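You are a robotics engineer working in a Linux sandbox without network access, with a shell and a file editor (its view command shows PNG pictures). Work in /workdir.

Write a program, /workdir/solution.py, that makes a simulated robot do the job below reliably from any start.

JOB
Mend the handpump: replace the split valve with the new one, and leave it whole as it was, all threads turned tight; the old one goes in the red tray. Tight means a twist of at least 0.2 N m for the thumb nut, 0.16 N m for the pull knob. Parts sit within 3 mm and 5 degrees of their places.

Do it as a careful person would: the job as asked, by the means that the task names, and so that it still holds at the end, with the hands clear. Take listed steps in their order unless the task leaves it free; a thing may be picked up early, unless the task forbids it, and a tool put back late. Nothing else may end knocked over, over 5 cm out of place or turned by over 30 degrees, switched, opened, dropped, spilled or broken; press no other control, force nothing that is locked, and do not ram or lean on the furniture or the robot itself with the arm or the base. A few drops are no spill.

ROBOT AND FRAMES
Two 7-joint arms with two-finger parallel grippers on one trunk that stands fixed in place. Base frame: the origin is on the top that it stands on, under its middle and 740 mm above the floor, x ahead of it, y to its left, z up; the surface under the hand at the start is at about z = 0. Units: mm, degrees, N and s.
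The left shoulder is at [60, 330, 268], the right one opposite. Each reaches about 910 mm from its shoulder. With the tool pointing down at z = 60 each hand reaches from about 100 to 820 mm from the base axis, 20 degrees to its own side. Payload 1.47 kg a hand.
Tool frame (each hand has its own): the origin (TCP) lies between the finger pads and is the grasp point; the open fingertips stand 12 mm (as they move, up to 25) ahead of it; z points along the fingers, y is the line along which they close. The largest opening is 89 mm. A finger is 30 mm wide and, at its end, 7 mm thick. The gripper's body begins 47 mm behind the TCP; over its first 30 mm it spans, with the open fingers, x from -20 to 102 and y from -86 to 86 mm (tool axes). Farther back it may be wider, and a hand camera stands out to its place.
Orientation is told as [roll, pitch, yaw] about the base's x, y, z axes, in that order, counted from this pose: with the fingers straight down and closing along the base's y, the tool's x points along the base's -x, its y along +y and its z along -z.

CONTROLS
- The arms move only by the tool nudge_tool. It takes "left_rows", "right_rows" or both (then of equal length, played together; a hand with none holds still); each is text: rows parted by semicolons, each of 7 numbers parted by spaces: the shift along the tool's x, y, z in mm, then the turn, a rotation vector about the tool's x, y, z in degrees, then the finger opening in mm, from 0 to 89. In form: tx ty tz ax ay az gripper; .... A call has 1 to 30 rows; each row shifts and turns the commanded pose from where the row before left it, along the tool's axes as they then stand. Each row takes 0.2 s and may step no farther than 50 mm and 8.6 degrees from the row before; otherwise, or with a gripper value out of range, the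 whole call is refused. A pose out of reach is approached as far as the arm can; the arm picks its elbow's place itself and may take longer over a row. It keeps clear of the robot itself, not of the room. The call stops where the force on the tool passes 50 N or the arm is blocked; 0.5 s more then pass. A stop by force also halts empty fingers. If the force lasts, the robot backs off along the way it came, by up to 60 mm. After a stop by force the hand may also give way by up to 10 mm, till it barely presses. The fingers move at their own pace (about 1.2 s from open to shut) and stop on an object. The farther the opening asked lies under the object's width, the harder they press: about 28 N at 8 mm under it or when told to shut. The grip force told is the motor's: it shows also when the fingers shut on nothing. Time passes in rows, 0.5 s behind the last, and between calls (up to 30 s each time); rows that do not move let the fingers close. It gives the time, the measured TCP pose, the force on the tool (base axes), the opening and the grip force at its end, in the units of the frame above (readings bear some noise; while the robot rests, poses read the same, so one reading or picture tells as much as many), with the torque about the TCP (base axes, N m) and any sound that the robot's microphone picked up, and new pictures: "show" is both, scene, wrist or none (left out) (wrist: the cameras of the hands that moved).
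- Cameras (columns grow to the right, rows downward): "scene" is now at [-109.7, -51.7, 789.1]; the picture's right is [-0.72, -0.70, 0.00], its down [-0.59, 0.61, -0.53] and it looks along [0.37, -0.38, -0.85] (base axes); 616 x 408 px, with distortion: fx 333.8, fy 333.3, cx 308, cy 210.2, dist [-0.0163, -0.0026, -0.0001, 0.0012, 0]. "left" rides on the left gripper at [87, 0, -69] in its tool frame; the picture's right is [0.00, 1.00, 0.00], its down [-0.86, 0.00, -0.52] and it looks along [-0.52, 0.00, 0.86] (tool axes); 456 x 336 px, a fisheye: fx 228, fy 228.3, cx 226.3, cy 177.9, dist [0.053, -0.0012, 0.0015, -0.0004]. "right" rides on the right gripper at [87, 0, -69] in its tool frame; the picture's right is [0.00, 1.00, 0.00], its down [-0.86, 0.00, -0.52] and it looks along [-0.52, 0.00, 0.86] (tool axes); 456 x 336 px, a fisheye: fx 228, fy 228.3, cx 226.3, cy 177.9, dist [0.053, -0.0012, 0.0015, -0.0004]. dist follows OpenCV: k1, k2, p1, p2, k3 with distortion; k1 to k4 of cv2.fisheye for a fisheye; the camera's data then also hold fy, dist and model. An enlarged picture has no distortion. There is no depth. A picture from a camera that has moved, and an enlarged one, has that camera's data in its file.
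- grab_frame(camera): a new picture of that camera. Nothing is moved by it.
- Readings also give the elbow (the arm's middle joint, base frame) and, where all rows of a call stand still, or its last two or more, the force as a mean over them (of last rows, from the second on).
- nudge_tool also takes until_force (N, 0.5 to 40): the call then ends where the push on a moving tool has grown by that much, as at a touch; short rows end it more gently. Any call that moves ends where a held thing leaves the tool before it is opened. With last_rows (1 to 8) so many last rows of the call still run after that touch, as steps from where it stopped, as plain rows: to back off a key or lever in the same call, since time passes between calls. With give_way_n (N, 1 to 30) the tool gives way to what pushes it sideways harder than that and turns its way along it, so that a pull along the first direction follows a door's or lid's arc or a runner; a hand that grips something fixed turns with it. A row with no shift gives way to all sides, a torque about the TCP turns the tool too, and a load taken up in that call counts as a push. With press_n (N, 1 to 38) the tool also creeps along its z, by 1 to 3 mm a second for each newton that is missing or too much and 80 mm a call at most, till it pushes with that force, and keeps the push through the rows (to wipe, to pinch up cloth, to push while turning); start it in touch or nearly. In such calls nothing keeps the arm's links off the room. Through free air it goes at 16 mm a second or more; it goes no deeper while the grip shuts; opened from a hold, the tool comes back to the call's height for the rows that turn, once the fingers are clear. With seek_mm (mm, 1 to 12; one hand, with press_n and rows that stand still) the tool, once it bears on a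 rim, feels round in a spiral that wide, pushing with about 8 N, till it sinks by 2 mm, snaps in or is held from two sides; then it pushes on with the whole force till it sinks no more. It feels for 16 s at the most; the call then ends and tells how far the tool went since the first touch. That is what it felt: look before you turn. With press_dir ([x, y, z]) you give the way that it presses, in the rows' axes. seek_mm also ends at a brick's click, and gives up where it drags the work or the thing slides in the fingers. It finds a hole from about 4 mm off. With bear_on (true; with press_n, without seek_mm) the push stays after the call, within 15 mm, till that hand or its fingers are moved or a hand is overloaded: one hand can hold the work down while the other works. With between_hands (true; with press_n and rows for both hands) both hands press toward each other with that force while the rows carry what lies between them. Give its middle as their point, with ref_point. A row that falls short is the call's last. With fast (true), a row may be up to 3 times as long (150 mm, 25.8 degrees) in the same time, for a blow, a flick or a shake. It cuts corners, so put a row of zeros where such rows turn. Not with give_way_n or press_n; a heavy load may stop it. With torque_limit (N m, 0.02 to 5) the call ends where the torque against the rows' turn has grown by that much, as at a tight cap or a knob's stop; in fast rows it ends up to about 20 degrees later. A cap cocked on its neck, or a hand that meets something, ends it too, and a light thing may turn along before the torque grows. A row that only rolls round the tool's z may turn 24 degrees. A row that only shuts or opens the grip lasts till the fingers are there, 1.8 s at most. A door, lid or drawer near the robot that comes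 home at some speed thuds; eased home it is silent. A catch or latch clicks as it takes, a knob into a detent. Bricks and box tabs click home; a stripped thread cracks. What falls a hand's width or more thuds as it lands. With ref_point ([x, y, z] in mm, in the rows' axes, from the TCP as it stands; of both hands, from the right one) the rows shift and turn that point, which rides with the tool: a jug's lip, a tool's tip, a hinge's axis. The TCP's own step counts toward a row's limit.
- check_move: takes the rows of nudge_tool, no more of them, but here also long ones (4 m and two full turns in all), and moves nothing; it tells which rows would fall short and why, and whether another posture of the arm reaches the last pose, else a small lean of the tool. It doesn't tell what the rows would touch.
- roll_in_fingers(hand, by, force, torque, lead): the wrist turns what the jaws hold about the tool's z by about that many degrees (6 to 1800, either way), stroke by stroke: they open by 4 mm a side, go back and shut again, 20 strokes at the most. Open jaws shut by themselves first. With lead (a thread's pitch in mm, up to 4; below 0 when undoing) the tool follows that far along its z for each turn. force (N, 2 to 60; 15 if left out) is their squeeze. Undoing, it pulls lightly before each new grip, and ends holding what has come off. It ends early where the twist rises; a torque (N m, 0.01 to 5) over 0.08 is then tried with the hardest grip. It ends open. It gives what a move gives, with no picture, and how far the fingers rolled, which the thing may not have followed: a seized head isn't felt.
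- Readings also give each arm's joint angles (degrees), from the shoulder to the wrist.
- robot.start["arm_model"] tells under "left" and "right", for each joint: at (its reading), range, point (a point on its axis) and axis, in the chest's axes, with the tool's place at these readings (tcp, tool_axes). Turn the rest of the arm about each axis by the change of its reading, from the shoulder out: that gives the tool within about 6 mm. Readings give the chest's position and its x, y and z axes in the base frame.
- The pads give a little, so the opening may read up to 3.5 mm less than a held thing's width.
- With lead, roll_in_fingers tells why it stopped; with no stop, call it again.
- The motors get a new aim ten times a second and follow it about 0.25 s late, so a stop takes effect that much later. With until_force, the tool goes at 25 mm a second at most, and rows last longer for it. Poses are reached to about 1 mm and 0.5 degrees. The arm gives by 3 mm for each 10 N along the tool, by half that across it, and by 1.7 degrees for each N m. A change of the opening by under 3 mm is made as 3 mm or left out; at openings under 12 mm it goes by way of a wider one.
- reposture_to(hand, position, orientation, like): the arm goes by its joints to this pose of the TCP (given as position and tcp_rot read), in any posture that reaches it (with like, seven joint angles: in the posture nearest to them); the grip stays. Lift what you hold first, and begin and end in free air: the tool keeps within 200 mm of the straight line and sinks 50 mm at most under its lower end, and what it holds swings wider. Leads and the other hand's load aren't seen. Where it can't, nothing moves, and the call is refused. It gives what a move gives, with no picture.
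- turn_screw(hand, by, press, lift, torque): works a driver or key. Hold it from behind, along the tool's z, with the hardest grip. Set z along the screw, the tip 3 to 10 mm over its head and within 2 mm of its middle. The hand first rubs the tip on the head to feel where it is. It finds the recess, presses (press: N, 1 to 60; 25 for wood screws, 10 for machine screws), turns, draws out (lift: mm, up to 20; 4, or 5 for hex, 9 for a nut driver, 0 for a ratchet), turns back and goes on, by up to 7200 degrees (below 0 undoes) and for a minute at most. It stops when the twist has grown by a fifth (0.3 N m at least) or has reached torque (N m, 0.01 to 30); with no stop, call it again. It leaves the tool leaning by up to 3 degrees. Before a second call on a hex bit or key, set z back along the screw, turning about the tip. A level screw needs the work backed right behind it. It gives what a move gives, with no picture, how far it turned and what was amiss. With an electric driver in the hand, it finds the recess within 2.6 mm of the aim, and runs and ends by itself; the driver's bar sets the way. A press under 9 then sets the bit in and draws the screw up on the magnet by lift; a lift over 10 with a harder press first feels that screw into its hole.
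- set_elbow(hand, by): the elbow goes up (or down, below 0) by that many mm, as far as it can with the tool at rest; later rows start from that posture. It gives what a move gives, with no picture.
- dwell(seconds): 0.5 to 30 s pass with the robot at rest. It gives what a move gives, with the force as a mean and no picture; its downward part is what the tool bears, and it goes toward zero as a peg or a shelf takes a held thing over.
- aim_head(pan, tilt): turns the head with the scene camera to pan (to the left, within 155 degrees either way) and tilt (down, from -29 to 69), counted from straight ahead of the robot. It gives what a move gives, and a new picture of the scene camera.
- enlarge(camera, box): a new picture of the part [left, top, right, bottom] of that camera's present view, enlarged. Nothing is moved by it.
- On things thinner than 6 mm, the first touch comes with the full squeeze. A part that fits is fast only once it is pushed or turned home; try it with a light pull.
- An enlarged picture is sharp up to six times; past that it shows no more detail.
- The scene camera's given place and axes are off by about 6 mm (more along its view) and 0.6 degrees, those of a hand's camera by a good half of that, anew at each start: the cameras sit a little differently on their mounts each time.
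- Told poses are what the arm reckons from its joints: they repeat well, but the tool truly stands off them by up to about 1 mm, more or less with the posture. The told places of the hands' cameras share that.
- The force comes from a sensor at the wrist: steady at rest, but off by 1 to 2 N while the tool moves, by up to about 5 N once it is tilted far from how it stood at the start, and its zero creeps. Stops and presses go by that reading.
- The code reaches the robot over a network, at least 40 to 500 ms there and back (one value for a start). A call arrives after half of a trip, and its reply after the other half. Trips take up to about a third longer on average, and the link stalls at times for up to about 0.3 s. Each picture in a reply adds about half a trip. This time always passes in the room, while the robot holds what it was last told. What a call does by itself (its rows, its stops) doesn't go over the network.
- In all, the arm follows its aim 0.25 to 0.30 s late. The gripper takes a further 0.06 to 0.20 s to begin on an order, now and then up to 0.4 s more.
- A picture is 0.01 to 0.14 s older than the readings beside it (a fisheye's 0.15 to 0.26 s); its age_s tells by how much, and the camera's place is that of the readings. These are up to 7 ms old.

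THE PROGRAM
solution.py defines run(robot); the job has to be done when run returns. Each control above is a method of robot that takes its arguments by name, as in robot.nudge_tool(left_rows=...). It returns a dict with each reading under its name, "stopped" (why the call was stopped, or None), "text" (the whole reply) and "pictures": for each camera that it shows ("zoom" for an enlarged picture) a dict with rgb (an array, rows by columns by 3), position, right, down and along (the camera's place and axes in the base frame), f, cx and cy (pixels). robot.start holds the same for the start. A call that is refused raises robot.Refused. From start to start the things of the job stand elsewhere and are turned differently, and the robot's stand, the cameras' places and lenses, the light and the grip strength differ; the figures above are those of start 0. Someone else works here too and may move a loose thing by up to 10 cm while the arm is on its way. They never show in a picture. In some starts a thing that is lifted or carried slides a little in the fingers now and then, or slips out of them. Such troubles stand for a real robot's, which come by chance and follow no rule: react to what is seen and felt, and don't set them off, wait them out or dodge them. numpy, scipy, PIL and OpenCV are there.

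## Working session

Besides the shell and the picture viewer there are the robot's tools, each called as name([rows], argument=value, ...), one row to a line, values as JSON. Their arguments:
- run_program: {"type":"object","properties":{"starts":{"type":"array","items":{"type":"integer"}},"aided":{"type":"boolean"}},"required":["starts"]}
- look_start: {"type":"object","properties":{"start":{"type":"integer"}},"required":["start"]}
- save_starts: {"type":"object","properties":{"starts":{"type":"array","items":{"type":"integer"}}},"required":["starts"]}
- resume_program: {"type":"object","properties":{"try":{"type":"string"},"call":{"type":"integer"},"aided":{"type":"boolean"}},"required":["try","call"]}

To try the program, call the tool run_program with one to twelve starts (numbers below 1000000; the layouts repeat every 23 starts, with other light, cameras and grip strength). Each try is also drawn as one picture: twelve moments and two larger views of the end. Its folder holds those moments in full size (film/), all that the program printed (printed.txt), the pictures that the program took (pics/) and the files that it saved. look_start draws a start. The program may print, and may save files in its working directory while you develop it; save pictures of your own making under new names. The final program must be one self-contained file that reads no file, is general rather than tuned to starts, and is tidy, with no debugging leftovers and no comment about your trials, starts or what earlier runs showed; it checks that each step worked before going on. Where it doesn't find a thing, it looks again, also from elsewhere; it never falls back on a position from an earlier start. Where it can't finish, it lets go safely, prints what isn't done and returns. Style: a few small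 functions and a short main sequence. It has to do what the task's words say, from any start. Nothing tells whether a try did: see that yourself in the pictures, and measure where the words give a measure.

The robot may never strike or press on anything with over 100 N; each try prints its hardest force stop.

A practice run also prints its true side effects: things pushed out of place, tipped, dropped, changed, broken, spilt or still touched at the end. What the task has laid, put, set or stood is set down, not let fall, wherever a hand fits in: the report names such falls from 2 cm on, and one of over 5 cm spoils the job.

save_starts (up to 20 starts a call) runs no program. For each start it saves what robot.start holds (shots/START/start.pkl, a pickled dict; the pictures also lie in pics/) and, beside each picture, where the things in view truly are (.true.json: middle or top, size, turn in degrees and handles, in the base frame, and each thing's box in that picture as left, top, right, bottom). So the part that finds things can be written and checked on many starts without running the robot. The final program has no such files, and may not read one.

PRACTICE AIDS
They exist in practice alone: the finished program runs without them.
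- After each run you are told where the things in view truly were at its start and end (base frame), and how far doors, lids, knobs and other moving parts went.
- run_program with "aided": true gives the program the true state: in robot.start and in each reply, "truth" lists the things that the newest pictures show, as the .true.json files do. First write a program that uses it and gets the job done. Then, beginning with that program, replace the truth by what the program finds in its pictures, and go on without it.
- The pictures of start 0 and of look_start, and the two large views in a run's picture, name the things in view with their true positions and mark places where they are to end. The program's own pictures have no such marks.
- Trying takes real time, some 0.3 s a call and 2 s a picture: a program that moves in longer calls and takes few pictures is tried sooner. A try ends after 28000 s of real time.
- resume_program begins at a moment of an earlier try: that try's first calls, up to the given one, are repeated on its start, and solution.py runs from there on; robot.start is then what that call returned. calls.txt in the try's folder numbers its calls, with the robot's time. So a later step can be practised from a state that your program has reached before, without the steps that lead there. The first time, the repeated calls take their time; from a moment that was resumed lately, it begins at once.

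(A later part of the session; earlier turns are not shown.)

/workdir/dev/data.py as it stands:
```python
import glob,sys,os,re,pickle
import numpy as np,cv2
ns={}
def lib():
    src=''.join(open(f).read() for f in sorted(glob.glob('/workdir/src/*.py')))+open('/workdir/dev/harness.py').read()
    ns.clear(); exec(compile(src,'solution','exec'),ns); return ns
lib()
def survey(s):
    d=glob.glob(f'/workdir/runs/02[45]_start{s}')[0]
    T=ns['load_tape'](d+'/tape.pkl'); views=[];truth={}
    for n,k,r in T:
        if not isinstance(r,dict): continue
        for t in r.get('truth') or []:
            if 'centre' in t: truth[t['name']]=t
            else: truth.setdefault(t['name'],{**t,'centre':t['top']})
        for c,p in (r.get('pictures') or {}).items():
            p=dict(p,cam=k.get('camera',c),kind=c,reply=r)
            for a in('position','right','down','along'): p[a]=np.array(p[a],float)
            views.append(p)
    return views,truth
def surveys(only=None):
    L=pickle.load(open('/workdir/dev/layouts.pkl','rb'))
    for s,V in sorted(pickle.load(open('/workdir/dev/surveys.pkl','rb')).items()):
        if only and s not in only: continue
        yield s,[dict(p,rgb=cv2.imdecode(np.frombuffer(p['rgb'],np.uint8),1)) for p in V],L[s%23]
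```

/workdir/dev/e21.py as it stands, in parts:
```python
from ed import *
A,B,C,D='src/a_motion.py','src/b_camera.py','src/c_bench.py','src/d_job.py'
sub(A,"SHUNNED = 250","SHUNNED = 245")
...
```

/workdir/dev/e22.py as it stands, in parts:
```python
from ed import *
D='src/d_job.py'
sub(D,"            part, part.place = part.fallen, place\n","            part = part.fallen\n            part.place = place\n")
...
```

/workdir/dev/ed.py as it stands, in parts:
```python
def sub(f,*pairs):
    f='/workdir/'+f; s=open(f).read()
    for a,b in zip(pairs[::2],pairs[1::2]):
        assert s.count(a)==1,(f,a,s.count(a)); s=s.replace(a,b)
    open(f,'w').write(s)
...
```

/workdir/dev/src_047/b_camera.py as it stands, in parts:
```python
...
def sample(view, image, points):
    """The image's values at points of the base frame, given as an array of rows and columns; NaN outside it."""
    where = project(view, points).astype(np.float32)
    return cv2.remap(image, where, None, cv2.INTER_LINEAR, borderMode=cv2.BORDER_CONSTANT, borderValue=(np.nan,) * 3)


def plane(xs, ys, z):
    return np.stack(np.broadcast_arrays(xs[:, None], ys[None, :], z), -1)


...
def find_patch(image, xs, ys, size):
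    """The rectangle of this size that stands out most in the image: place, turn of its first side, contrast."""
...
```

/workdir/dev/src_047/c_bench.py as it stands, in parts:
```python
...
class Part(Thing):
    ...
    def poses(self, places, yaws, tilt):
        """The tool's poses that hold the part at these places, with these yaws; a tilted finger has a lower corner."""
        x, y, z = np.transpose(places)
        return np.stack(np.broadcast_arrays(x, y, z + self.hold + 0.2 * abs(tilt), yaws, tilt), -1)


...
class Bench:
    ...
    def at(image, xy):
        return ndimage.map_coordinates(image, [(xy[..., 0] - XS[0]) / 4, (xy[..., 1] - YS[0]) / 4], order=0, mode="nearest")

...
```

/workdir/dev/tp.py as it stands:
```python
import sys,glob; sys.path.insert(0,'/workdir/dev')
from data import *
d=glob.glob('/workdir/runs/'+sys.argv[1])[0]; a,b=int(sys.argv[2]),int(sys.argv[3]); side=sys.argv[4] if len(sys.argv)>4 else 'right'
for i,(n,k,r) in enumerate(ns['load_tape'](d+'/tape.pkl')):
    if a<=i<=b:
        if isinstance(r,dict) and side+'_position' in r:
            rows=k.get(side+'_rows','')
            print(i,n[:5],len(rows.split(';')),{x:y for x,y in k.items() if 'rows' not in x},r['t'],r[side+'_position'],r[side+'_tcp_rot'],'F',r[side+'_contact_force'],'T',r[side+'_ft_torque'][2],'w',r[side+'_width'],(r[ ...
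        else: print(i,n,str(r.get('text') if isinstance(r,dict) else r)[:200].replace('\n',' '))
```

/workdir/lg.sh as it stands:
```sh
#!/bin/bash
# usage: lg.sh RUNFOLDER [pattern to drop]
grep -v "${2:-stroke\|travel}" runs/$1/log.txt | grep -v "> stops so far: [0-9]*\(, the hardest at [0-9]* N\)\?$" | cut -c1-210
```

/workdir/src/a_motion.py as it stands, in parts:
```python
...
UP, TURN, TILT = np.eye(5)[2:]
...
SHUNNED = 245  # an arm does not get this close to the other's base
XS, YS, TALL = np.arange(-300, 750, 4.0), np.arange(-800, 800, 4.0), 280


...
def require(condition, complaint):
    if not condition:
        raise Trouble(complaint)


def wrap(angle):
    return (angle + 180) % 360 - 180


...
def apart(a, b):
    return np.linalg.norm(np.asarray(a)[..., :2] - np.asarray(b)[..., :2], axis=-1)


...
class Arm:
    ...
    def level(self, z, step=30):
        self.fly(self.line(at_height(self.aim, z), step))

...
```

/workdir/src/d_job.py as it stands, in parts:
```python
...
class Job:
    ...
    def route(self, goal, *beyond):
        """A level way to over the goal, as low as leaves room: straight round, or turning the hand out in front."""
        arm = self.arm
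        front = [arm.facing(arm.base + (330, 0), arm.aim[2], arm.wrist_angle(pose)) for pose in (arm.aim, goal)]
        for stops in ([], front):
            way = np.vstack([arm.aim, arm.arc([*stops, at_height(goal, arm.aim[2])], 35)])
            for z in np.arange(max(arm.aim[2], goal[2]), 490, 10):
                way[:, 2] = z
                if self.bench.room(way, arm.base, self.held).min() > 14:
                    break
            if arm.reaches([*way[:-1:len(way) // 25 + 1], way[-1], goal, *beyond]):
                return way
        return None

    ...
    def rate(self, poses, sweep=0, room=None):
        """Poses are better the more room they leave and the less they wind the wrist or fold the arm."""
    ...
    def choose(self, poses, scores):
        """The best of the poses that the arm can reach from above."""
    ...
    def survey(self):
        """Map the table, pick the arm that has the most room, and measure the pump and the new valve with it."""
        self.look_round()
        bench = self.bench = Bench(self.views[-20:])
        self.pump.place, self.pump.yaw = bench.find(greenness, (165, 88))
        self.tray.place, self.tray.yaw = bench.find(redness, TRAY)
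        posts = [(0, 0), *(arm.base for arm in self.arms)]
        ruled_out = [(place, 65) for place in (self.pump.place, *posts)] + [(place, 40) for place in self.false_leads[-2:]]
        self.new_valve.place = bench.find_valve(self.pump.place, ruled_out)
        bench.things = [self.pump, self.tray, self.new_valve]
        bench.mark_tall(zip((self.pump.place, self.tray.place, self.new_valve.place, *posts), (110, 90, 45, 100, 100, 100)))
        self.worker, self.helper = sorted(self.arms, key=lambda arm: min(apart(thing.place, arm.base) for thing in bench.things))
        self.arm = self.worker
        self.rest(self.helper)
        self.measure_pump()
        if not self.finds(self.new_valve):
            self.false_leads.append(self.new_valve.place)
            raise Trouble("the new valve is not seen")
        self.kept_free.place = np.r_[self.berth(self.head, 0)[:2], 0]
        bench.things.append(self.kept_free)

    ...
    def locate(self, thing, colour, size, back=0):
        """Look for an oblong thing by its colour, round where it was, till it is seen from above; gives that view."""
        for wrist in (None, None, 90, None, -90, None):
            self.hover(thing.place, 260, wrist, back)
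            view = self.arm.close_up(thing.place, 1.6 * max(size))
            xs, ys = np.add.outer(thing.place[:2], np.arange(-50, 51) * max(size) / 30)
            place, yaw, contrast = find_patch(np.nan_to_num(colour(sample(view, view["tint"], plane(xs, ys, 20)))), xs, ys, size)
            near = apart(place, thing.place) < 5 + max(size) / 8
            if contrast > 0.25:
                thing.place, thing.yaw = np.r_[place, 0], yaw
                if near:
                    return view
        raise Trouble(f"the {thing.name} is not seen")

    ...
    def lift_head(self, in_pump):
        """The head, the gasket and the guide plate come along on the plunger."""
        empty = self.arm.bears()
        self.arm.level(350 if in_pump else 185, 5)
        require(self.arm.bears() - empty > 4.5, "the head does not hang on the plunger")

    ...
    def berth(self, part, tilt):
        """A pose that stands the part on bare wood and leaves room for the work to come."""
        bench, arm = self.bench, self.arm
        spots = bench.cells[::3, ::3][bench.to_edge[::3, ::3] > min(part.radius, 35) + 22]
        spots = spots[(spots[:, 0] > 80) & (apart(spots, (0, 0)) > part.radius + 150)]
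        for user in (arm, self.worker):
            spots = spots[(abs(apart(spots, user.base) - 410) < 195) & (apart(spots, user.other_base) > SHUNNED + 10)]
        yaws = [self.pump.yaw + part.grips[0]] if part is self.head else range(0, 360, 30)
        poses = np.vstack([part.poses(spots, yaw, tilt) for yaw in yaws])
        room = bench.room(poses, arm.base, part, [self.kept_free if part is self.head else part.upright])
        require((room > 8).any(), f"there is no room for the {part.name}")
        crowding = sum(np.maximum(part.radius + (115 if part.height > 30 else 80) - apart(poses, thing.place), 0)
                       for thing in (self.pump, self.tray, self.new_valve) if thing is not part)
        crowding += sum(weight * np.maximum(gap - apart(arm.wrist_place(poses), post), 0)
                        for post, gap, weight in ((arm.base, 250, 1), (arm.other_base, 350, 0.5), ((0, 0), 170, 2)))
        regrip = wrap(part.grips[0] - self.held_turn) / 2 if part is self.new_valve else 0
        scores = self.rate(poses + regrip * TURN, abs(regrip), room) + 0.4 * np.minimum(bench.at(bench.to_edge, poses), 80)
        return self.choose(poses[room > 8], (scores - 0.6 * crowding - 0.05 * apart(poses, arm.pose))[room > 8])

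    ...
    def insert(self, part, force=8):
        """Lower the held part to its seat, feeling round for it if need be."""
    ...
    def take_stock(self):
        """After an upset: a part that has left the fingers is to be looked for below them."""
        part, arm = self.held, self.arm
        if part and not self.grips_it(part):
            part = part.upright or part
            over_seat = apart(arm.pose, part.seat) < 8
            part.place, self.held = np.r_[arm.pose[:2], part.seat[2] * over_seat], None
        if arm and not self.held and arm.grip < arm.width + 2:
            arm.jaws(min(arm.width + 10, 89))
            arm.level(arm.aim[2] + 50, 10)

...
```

```bash
cd /workdir; for d in runs/047_* runs/049_*; do grep -H -B3 "left the tool" $d/log.txt | grep "took\|left the tool" | grep -v '!!' | cut -c1-150; done
```

```text
runs/047_start101/log.txt- 796.8 #410 took head [ 540.1  -91.5  184.9 -135.1    0. ] w 39.2 shift 0.51 F [-0.1  0.3 -8.4]
runs/047_start101/log.txt: 798.2 #412    > stopped in row 5 (right hand): the held thing left the tool; the commanded pose is now the measured one
runs/047_start103/log.txt: 633.9 #295    > stopped in row 6 (left hand): the held thing left the tool; the commanded pose is now the measured one
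runs/047_start95/log.txt- 454.0 #225 took second thumb nut [ 97.6 -71.9 208.4 -95.3   0. ] w 25.4 shift 0.19 F [ 0.5 -0.3 -0.6]
runs/047_start95/log.txt: 468.1 #229    > stopped in row 24 (right hand): the held thing left the tool; the commanded pose is now the measured one
runs/047_start96/log.txt: 490.8 #250    > stopped in row 9 (right hand): the held thing left the tool; the commanded pose is now the measured one
runs/047_start96/log.txt- 621.2 #314 took split valve [ 248.2 -275.3   74.2  168.     0. ] w 15.6 shift -0.14 F [0.1 0.  0. ]
runs/047_start96/log.txt: 623.7 #317    > heard: thud / stopped in row 10 (right hand): the held thing left the tool; the commanded pose is now the me
runs/047_start96/log.txt- 656.5 #336 took split valve [ 247.8 -275.6   74.2  167.8    0. ] w 15.9 shift 0.08 F [ 0.1 -0.1  0.1]
runs/047_start96/log.txt: 658.1 #339    > stopped in row 5 (right hand): the held thing left the tool; the commanded pose is now the measured one
runs/049_start104/log.txt- 762.2 #410 took barrel [ 492.6  -42.9   91.8 -149.8    0. ] w 52.1 shift -0.06 F [ 0.1 -1.3 -2.8]
runs/049_start104/log.txt: 763.9 #412    > stopped in row 6 (right hand): the held thing left the tool; the commanded pose is now the measured one
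runs/049_start107/log.txt- 650.4 #303 took split valve [  63.5 -106.2   74.9 -101.8    0. ] w 15.5 shift -0.15 F [ 0.2  0.1 -1. ]
runs/049_start107/log.txt: 657.8 #308    > heard: thud / stopped in row 12 (right hand): the held thing left the tool; the commanded pose is now the m
runs/049_start111/log.txt: 565.9 #282    > stopped in row 6 (right hand): the held thing left the tool; the commanded pose is now the measured one
runs/049_start111/log.txt- 716.7 #376 took new valve [187.7  13.8  50.  175.2   0. ] w 16.0 shift 0.45 F [ 0.  -0.4 -0.3]
runs/049_start111/log.txt: 718.8 #378    > heard: thud / stopped in row 8 (right hand): the held thing left the tool; the commanded pose is now the me
runs/049_start111/log.txt- 827.6 #445 took barrel [ 264.   136.1   90.9 -120.5    0. ] w 52.0 shift -0.17 F [ 0.1 -0.4 -2.4]
runs/049_start111/log.txt: 829.9 #447    > heard: thud / stopped in row 8 (right hand): the held thing left the tool; the commanded pose is now the me
runs/049_start112/log.txt- 715.3 #375 took barrel [ 297.7 -177.7   90.7  119.9    0. ] w 51.8 shift -0.29 F [-0.5  1.  -2.9]
runs/049_start112/log.txt: 717.5 #377    > heard: thud / stopped in row 8 (left hand): the held thing left the tool; the commanded pose is now the mea
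runs/049_start114/log.txt: 599.2 #271    > stopped in row 6 (left hand): the held thing left the tool; the commanded pose is now the measured one
runs/049_start114/log.txt- 875.6 #416 took head [310.1 279.4 184.8 179.6   0. ] w 39.3 shift 0.23 F [-0.1 -0.5 -7.6]
runs/049_start114/log.txt: 877.5 #418    > stopped in row 4 (left hand): the held thing left the tool; the commanded pose is now the measured one
runs/049_start115/log.txt- 846.2 #419 took head [ 445.4 -211.2  185.  -135.5    0. ] w 39.6 shift -0.13 F [-0.4 -0.7 -9.1]
runs/049_start115/log.txt: 847.9 #421    > stopped in row 5 (right hand): the held thing left the tool; the commanded pose is now the measured one
```

View /workdir/runs/049_start112/film.png

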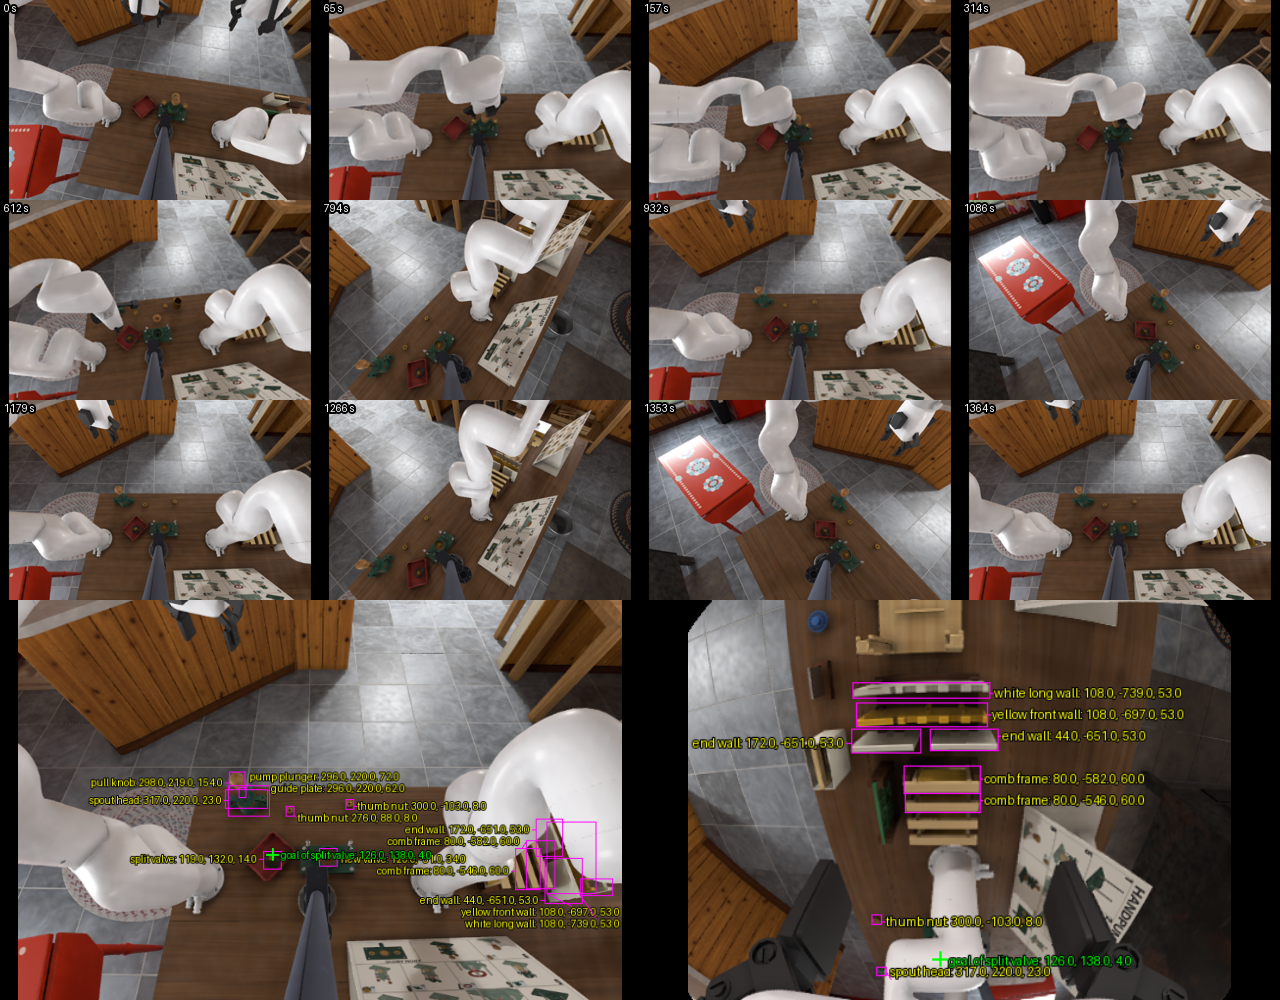

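```bash
cd /workdir; python3 dev/tp.py 049_start112 433 442 left | cut -c1-330; echo; ./lg.sh 049_start109 'stroke\|rings\|feel' | grep -A60 "patch tray" | sed -n 4,62p | cut -c1-170
```

```text
433 set_e 1 {'hand': 'right', 'by': 200} 798.3 [417.7, 200.5, 430.2] [0.0, -0.1, 159.6] F [-0.7, 1.0, -0.5] T 0.0 w 79.6 
434 nudge 2 {} 799.7 [417.7, 200.4, 430.1] [0.0, -0.1, 160.2] F [-0.8, 0.9, -0.6] T 0.0 w 88.6 
435 nudge 7 {} 801.7 [417.9, 200.5, 480.4] [0.0, -0.1, 160.2] F [-0.5, 1.0, -0.9] T 0.0 w 88.6 
436 nudge 2 {} 803.2 [417.8, 200.3, 480.1] [-0.1, 0.4, 160.2] F [-0.5, 0.9, -0.9] T 0.0 w 79.6 
437 check_move left hand would fall short: row 15, 16, 17 (row 15: the arm is stretched; short by 23.0 mm and 2.0 degrees; another posture of the arm reaches the last pose)
438 check_move left hand would fall short: row 15, 16 (row 15: the arm is stretched; short by 27.0 mm and 3.0 degrees; another posture of the arm reaches the last pose)
439 check_move left hand would fall short: row 15, 16, 17 (row 15: the arm is stretched; short by 23.0 mm and 3.0 degrees; another posture of the arm reaches the last pose)
440 check_move left hand would fall short: row 17, 18 (row 17: the arm is stretched; short by 31.0 mm and 3.0 degrees; another posture of the arm reaches the last pose)
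441 check_move left hand would fall short: row 15, 16, 17 (row 15: the arm is stretched; short by 23.0 mm and 1.0 degrees; another posture of the arm reaches the last pose)
442 check_move left hand would fall short: row 17, 18 (row 17: the arm is stretched; short by 30.0 mm and 3.0 degrees; another posture of the arm reaches the last pose)

 927.7 #478  travel [185.8 -50.7 260.  245.8   0. ] J [ 86. -35. -16. 142. -10.  73.  10.]
 927.7 #480 patch tray [185.4 -50.8   0. ] 145 []
 943.2 #487  travel [ 180.3 -223.7  155.   161.5    0. ] J [ 51. -74.  -9. 176.  -9.  78.  69.]
 943.2 #489 locate new valve [ 180.3 -223.1    0. ]
 946.2 #493  tuck [ 57. -58. -25. 168. -11.  79.  48.]
 950.4 #494  travel [ 180.3 -223.1   68.   180.   -15. ] J [ 55. -44. -33. 177. -17.  56.  44.]
 957.1 #498 took new valve [ 180.5 -222.7   52.9  180.   -15. ] w 15.6 shift 0.07 F [-0.5  0.7 -0.3]
 972.0 #504  travel [480. -56.  53. 240. -15.] J [ 48.  30. -14. 106.   1.  58. -25.]
 976.9 #506 let go new valve [ 479.3  -55.7   38.  -119.9  -15. ] dz 3.0 w 15.6 F [-0.2  0.3  0.7] phi 27 J [ 32. -14. 106.]
 983.9 #512  travel [479.3 -55.8 105.  213.2   0. ] J [ 49.  16. -16. 120.   6.  46.  -5.]
 983.9 #514 locate new valve [480.4 -55.8   0. ]
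 989.1 #519  travel [480.4 -55.8  68.  220.  -15. ] J [ 46.  29. -14. 104.   6.  63. -10.]
 998.2 #526 took new valve [ 479.7  -56.    52.2 -140.   -15. ] w 15.6 shift -0.31 F [-0.3  0.7 -0.2]
1000.1 #529  travel [480. -56.  53. 240. -15.] J [ 47.  30. -13. 106.   0.  58. -25.]
1004.9 #531 let go new valve [ 479.9  -55.6   37.4 -119.9  -15. ] dz 2.4 w 15.6 F [-0.6  0.4  0.9] phi 27 J [ 32. -12. 106.]
1011.5 #537  travel [480.1 -55.3 105.  213.2   0. ] J [ 47.  16. -15. 120.   6.  45.  -4.]
1011.5 #539 locate new valve [480.6 -55.6   0. ]
1016.8 #544  travel [480.6 -55.6  68.  220.  -15. ] J [ 45.  29. -13. 104.   5.  63. -10.]
1025.0 #550 took new valve [ 480.6  -55.6   52.  -139.9  -15. ] w 15.6 shift 0.32 F [-0.4  0.8 -0.5]
1026.9 #553  travel [480. -56.  53. 240. -15.] J [ 46.  30. -11. 106.  -1.  59. -24.]
1031.8 #555 let go new valve [ 480.3  -55.4   37.7 -120.3  -15. ] dz 2.7 w 15.6 F [-0.5  0.6  0.7] phi 27 J [ 32. -11. 106.]
1038.6 #561  travel [480.1 -55.7 105.  213.1   0. ] J [ 46.  15. -13. 120.   5.  45.  -4.]
1038.6 #563 locate new valve [480.  -56.3   0. ]
1044.7 #568  travel [ 480.   -56.3   65.6 -199.    -3. ] J [ 51.  22. -19. 118.  14.  44.  41.]
1051.4 #572 took new valve [480.  -56.1  50.6 161.2  -3. ] w 16.0 shift 0.28 F [-0.4  0.6 -0.6]
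1058.8 #575  tuck [110. -72. -14. 164. -13.  90.  27.]
1065.2 #576  travel [  64.  -175.9   79.6  258.4   -3. ] J [127. -88. -60. 181. -57.  89.  50.]
1073.2 #581 let go new valve [  64.4 -175.6   58.5 -101.5   -3. ] dz -0.5 w 16.0 F [-0.4  0.4  0.5] phi -10 J [-107.  -78.  181.]
1082.0 #588  tuck [122. -77. -23. 165. -21.  93.  38.]
1085.9 #589  travel [  63.9 -176.2  129.6 -101.8   -3. ] J [116. -78. -31. 178. -29.  82.  36.]
1085.9 #591 locate new valve [  64.2 -175.9   24. ]
1100.2 #600  travel [360.2  27.3 146.  230.    0. ] J [ 70.   6. -21. 125.   3.  50.  -2.]
1100.2 #602 locate barrel [360.6  27.2   0. ]
1105.3 #607  travel [ 360.6   27.2  106.6 -120.4   -3. ] J [ 73.  12. -24. 124.   6.  48. -14.]
1114.6 #614 took barrel [ 360.2   27.3   91.9 -120.    -3. ] w 52.0 shift 0.01 F [-0.5  0.7 -2.4]
1121.4 #617  tuck [122. -72. -18. 155. -16.  98.  36.]
1127.7 #618  travel [  63.9 -176.2  124.6 -101.4   -3. ] J [113. -77. -30. 179. -28.  81.  34.]
1138.1 #625 let go barrel [  63.6 -175.5  104.4 -101.1   -3. ] dz 0.4 w 52.0 F [-0.5  0.7 -2.5] phi -10 J [-76. -37. 181.]
1153.1 #636  travel [ 360.1 -128.   235.   213.9    0. ] J [ 67. -25. -29. 137. -13.  66.  12.]
1153.1 #638 locate head [ 359.7 -126.2    0. ]
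1159.8 #643  travel [ 359.7 -126.2  195.   134.8    0. ] J [ 52. -20. -17. 141.  -6.  57.  85.]
1168.5 #650   bears -0.48
1171.4 #652   bears 8.4
1171.4 #652 took head [ 359.2 -125.9  185.   134.7    0. ] w 39.2 shift -0.42 F [-0.5  0.7 -8.4]
1177.4 #655  travel [  63.9 -176.2  345.   135.1    0. ] J [ 63. -66.  10. 141.  10. 104. 114.]
1179.4 #657   bears 8.3
1184.2 #666   bears 8.2
1192.4 #673   bears 8.3
1199.4 #675   bears 8.1
1199.4 #675  thread_head True [ 0.9 -2.1]
1219.1 #686  wind (0.24, 60) True 0.25 127.9
1219.9 #687 let go head [  63.7 -175.2  208.1  134.9    0. ] dz 0.1 w 39.2 F [-0.4  0.3  2.8] phi -134 J [-78.  16. 167.]
1241.3 #697  travel [ 276.4 -233.6  101.   204.     0. ] J [ 39. -39. -18. 172. -16.  47.  12.]
1241.3 #699 locate second thumb nut [ 276.6 -234.1    0. ]
1247.1 #704  travel [ 276.6 -234.1   61.6 -192.1   -3. ] J [ 34. -27. -15. 173.  -8.  36.  40.]
1256.3 #711 took second thumb nut [ 277.  -234.    46.8  167.9   -3. ] w 24.8 shift -0.19 F [-0.5  0.8 -0.8]
1264.7 #714  travel [  27.2 -213.2  206.1  252.2   -3. ] J [ 86. -83.  11. 168.  11.  97.  16.]
1272.9 #720 let go second thumb nut [  27.  -212.7  186.6 -107.8   -3. ] dz 1.1 w 24.8 F [0.3 0.6 0.3] phi -34 J [-84.   7. 172.]
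1289.5 #733  gauge second thumb nut 7.4 188.7
```

```bash
cd /workdir; ./lg.sh 049_start108 'stroke' | grep -B8 -A14 "fingers missed" | cut -c1-170 | head -50; echo ======; ./lg.sh 049_start104 'stroke' | grep -B8 -A14 "fingers missed" | cut -c1-170 | head -50; echo =====; grep -c "leant\|blocked" runs/049*/log.txt | tr '\n' ' '; echo; grep -h "SEEK" runs/049*/log.txt | wc -l; for d in runs/049*; do echo $d $(grep -o "J \[.*\]" $d/log.txt | tr -d 'J[]' | awk 'NF==7{if($3<m)m=$3; if($3>M)M=$3; if($2<n)n=$2}END{print "J3",m,M,"J2",n}'); done
```

```text
 713.0 #361  tuck [ 35. -62. -13. 157. -11.  85.  42.]
 718.6 #362  travel [ 247.6 -275.7  129.  -192.     0. ] J [ 31. -59. -18. 175. -17.  64.  41.]
 718.6 #364    rings 3 12 [ 247.5 -276.1] [-0.12 -0.38] 0.74
 718.6 #364 locate new valve [ 247.5 -276.1   24. ]
 738.2 #372  travel [ 588.6 -355.6  146.   177.2    0. ] J [ 33.  20. -39. 110.  16.  54. -11.]
 738.2 #374    rings 2 12 [ 588.5 -355.5] [-0.1   0.14] 0.87
 738.2 #374 locate barrel [ 588.5 -355.5    0. ]
 744.3 #380  travel [ 588.5 -355.5  106.   180.2    0. ] J [ 15.  21. -20. 112.   9.  49.  -9.]
 752.0 #386 !! pick_up the fingers missed the barrel
 758.1 #392  travel [ 588.5 -355.5  146.   177.2    0. ] J [ 16.  17. -20. 110.   7.  54.  -5.]
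 758.1 #394    rings 2 12 [ 576.3 -363.1] [-12.2  -7.6] 0.05
 758.1 #394 not seen barrel [ 588.5 -355.5    0. ]
 761.3 #397  travel [ 588.5 -355.5  340.   177.2    0. ] J [ 15.  11. -20.  86.   4.  84.  -3.]
 761.3 #399    rings 2 150 [ 576.9 -277.9] [-11.6  77.6] 0.9
 772.3 #403  travel [ 576.9 -277.9  146.   185.8    0. ] J [ 19.  15. -14. 113.   5.  52.  -3.]
 772.3 #405    rings 2 12 [ 578.1 -278.6] [ 1.23 -0.7 ] 0.88
 772.3 #405 locate barrel [ 578.1 -278.6    0. ]
 777.2 #410  travel [ 578.1 -278.6  106.   180.2    0. ] J [ 19.  19. -14. 115.   6.  47.   1.]
 786.9 #417 took barrel [ 578.4 -278.2   90.9 -179.9    0. ] w 52.0 shift -0.22 F [-0.2  0.2 -2.8]
 793.8 #420  tuck [ 48. -57. -15. 133. -13. 103.  49.]
 804.5 #421  travel [ 247.4 -275.7  124.  -552.1    0. ] J [ 40. -62. -29. 175. -28.  66.  50.]
 811.9 #425   feel 99.0 8 True 104.1 F [-0.1  0.4 -2.5]
 811.9 #425 let go barrel [ 248.  -275.8  104.1  167.8    0. ] dz 0.1 w 52.0 F [-0.1  0.4 -2.5] phi -28 J [-59. -30. 178.]
======
1052.0 #597   feel 249.5 4 True 254.9 F [-0.4 -1.5 -5.1]
1069.3 #609  wind (0.24, 60) True 0.35 170.8
1070.1 #610 let go head [179.9  30.3 208.2 177.8   0. ] dz 0.2 w 39.2 F [-0.4 -1.7  3.2] phi -74 J [-18.  27. 137.]
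1089.9 #619  travel [348.  -43.8 101.  204.8   0. ] J [ 34.  -0.  10. 141.   0.  40.  20.]
1089.9 #621    rings 2 12 [347.8 -44. ] [-0.24 -0.22] 0.67
1089.9 #621    rings 2 12 [348. -44.] [-0.05 -0.21] 0.49
1089.9 #621 locate second thumb nut [347.8 -44.    0. ]
1096.0 #626  travel [347.8 -44.   61.  170.2   0. ] J [ 34.   5.  11. 142.  -2.  32.  56.]
1101.0 #629 !! pick_up the fingers missed the second thumb nut
1108.3 #635  travel [347.8 -44.  101.  204.8   0. ] J [ 33.  -0.  12. 141.   0.  40.  20.]
1108.3 #637    rings 2 12 [344.4 -54. ] [ -3.4 -10. ] 0.06
1108.3 #637 not seen second thumb nut [347.8 -44.    0. ]
1112.3 #640  travel [347.8 -44.  340.  224.8   0. ] J [ 38. -14.   6. 113.   2.  81.  -2.]
1112.3 #642    rings 2 150 [280.9  10.9] [-67.   54.9] 0.82
1123.0 #646  travel [280.9  10.9 151.  217.1   0. ] J [ 40.  -6.  17. 137.   2.  49.  18.]
1123.0 #648    rings 2 12 [279.2  11.1] [-1.6   0.27] 0.71
1123.0 #648    rings 2 12 [279.5  11.2] [-1.32  0.38] 0.53
1123.0 #648 locate second thumb nut [279.2  11.1   0. ]
1136.3 #653  travel [279.2  11.1  61.  170.2   0. ] J [ 37.   6.  20. 142.  -4.  32.  70.]
1145.9 #660 took second thumb nut [279.5  11.4  46.2 170.    0. ] w 24.8 shift 0.14 F [-0.5 -1.9 -0.1]
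1154.8 #663  travel [179.7  82.2 205.5 -90.2   0. ] J [ 51.  -7.  22. 128.   3.  58. -18.]
1163.5 #669   feel 180.5 4 True 185.2 F [-0.4 -2.1  0.8]
1163.5 #669 let go second thumb nut [179.7  81.9 185.2 -90.2   0. ] dz -0.3 w 24.5 F [-0.4 -2.1  0.8] phi 16 J [ -5.  23. 130.]
=====
runs/049_start104/log.txt:0 runs/049_start105/log.txt:0 runs/049_start106/log.txt:0 runs/049_start107/log.txt:0 runs/049_start108/log.txt:0 runs/049_start109/log.txt:0 runs/049_start110/log.txt:0 runs/049_start111/log.txt:0 runs/049_start112/log.txt:0 runs/049_start113/log.txt:0 runs/049_start114/log.txt:0 runs/049_start115/log.txt:0 
0
runs/049_start104 J3 -40. 36. J2 -73.
runs/049_start105 J3 -36. 30. J2 -58.
runs/049_start106 J3 -48. 28. J2 -78.
runs/049_start107 J3 -51. 15. J2 -65.
runs/049_start108 J3 -39. 28. J2 -73.
runs/049_start109 J3 -60. 19. J2 -88.
runs/049_start110 J3 -33. 38. J2 -54.
runs/049_start111 J3 -44. 38. J2 -68.
runs/049_start112 J3 -36. 19. J2 -63.
runs/049_start113 J3 -36. 38. J2 -69.
runs/049_start114 J3 -32. 28. J2 -71.
runs/049_start115 J3 -44. 28. J2 -76.
```

```bash
cd /workdir; rm -rf dev/src_049; cp -r src dev/src_049
python3 - <<'P'
import sys; sys.path.insert(0,'dev')
from ed import *
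sub('src/d_job.py',
'''            for z in np.arange(max(arm.aim[2], goal[2]), 490, 10):''',
'''            for z in np.arange(max(min(arm.aim[2], CRUISE), goal[2]), 490, 10):''',
'''        if arm and not self.held and arm.grip < arm.width + 2:''',
'''        if arm and not self.held and arm.aim[2] < TALL:''',
'''        """After an upset: a part that has left the fingers is to be looked for below them."""''',
'''        """A part that has left the fingers is to be looked for below them; an empty hand draws back from the work."""''',
'''        require((room > 8).any(), f"there is no room for the {part.name}")
''','''        regrip = wrap(part.grips[0] - self.held_turn) if part is self.new_valve else 0
        if regrip:
            room = np.minimum(room, bench.room(poses + regrip * TURN + (part.tilt - tilt) * TILT, arm.base, part))
        require((room > 8).any(), f"there is no room for the {part.name}")
''',
'''        regrip = wrap(part.grips[0] - self.held_turn) / 2 if part is self.new_valve else 0
        scores = self.rate(poses + regrip * TURN, abs(regrip), room) + 0.4 * np.minimum(bench.at(bench.to_edge, poses), 80)
''','''        scores = self.rate(poses + regrip / 2 * TURN, abs(regrip) / 2, room) + 0.4 * np.minimum(bench.at(bench.to_edge, poses), 80)
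''',
'''self.arm.level(350 if in_pump else 185, 5)''','''self.arm.level(CRUISE if in_pump else 185, 5)''')
sub('src/a_motion.py',
'''XS, YS, TALL = np.arange(-300, 750, 4.0), np.arange(-800, 800, 4.0), 280
''','''TALL, CRUISE = 280, 350  # the height allowed for unknown things, and one at which the TCP passes over them
XS, YS = np.arange(-300, 750, 4.0), np.arange(-800, 800, 4.0)
''')
P
sed -n '/def berth/,/def park/p' src/d_job.py; grep -n "TILT" src/*.py | head
```

```text
    def berth(self, part, tilt):
        """A pose that stands the part on bare wood and leaves room for the work to come."""
        bench, arm = self.bench, self.arm
        spots = bench.cells[::3, ::3][bench.to_edge[::3, ::3] > min(part.radius, 35) + 22]
        spots = spots[(spots[:, 0] > 80) & (apart(spots, (0, 0)) > part.radius + 150)]
        for user in (arm, self.worker):
            spots = spots[(abs(apart(spots, user.base) - 410) < 195) & (apart(spots, user.other_base) > SHUNNED + 10)]
        yaws = [self.pump.yaw + part.grips[0]] if part is self.head else range(0, 360, 30)
        poses = np.vstack([part.poses(spots, yaw, tilt) for yaw in yaws])
        room = bench.room(poses, arm.base, part, [self.kept_free if part is self.head else part.upright])
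        regrip = wrap(part.grips[0] - self.held_turn) if part is self.new_valve else 0
        if regrip:
            room = np.minimum(room, bench.room(poses + regrip * TURN + (part.tilt - tilt) * TILT, arm.base, part))
        require((room > 8).any(), f"there is no room for the {part.name}")
        crowding = sum(np.maximum(part.radius + (115 if part.height > 30 else 80) - apart(poses, thing.place), 0)
                       for thing in (self.pump, self.tray, self.new_valve) if thing is not part)
        crowding += sum(weight * np.maximum(gap - apart(arm.wrist_place(poses), post), 0)
                        for post, gap, weight in ((arm.base, 250, 1), (arm.other_base, 350, 0.5), ((0, 0), 170, 2)))
        scores = self.rate(poses + regrip / 2 * TURN, abs(regrip) / 2, room) + 0.4 * np.minimum(bench.at(bench.to_edge, poses), 80)
        return self.choose(poses[room > 8], (scores - 0.6 * crowding - 0.05 * apart(poses, arm.pose))[room > 8])

    def park(self, part):
src/a_motion.py:19:UP, TURN, TILT = np.eye(5)[2:]
src/d_job.py:339:            room = np.minimum(room, bench.room(poses + regrip * TURN + (part.tilt - tilt) * TILT, arm.base, part))
```

```bash
cd /workdir
python3 - <<'P'
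import sys; sys.path.insert(0,'dev')
from ed import *
sub('src/d_job.py',
'''abs(regrip) / 2, room) + 0.4 * np.minimum(bench.at(bench.to_edge, poses), 80)
        return self.choose(poses[room > 8], (scores - 0.6 * crowding - 0.05 * apart(poses, arm.pose))[room > 8])
''','''abs(regrip) / 2, room) - 0.6 * crowding - 0.05 * apart(poses, arm.pose)
        return self.choose(poses[room > 8], (scores + 0.4 * np.minimum(bench.at(bench.to_edge, poses), 80))[room > 8])
''',
'''        self.worker, self.helper = sorted(self.arms, key=lambda arm: min(apart(thing.place, arm.base) for thing in bench.things))
''','''        self.worker, self.helper = sorted(self.arms, key=lambda arm: min(apart(it.place, arm.base) for it in bench.things))
''',
'''            place, yaw, contrast = find_patch(np.nan_to_num(colour(sample(view, view["tint"], plane(xs, ys, 20)))), xs, ys, size)
''','''            likeness = np.nan_to_num(colour(sample(view, view["tint"], plane(xs, ys, 20))))
            place, yaw, contrast = find_patch(likeness, xs, ys, size)
''')
P
sed -n '/def survey/,/def measure_pump/p' src/d_job.py; cat dev/x5.py; ./mk2.sh dev/log.py; cd dev; timeout 500 python3 mock.py 2>&1 | tail -5 | cut -c1-200
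```

```text
    def survey(self):
        """Map the table, pick the arm that has the most room, and measure the pump and the new valve with it."""
        self.look_round()
        bench = self.bench = Bench(self.views[-20:])
        self.pump.place, self.pump.yaw = bench.find(greenness, (165, 88))
        self.tray.place, self.tray.yaw = bench.find(redness, TRAY)
        posts = [(0, 0), *(arm.base for arm in self.arms)]
        ruled_out = [(place, 65) for place in (self.pump.place, *posts)] + [(place, 40) for place in self.false_leads[-2:]]
        self.new_valve.place = bench.find_valve(self.pump.place, ruled_out)
        bench.things = [self.pump, self.tray, self.new_valve]
        bench.mark_tall(zip((self.pump.place, self.tray.place, self.new_valve.place, *posts), (110, 90, 45, 100, 100, 100)))
        self.worker, self.helper = sorted(self.arms, key=lambda arm: min(apart(it.place, arm.base) for it in bench.things))
        self.arm = self.worker
        self.rest(self.helper)
        self.measure_pump()
        if not self.finds(self.new_valve):
            self.false_leads.append(self.new_valve.place)
            raise Trouble("the new valve is not seen")
        self.kept_free.place = np.r_[self.berth(self.head, 0)[:2], 0]
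        bench.things.append(self.kept_free)

    def measure_pump(self):
# practice only: let parts fall on purpose, to exercise the recovery
RNG=np.random.default_rng(); JOB=[]; DROPS={}
_ji=Job.__init__
def _init(s,robot): _ji(s,robot); JOB.append(s)
Job.__init__=_init
_fly=Arm.fly
def _dfly(s,poses):
    job=JOB[0]; part=job.held
    if part and part is not job.head and not part.upright and len(poses)>8 and apart(job.pump.place,job.worker.base)>NODROP:
        key=(part.name,part.place[2]>5)
        if key not in DROPS:
            DROPS[key]=RNG.random()<PDROP[part.name[-3:]]
            if DROPS[key]:
                n=int(RNG.integers(1,len(poses)-3)); poses=np.array(poses)[max(n-26,0):n+2] if n<26 else np.array(poses)[:26]
                s.play(poses,[s.grip]*(len(poses)-2)+[part.width+8]*2); s.jaws(part.width+8); s.jaws(part.width-10)
                _p('DROPPED',part.name,s.pose)
                raise Trouble('let fall on purpose')
    return _fly(s,poses)
Arm.fly=_dfly
NODROP=180; PDROP={'nut':0.4,'rel':0.5,'lve':0.25}
The pump is mended.
481 {'first thumb nut': 147.0, 'second thumb nut': 147.0}
```

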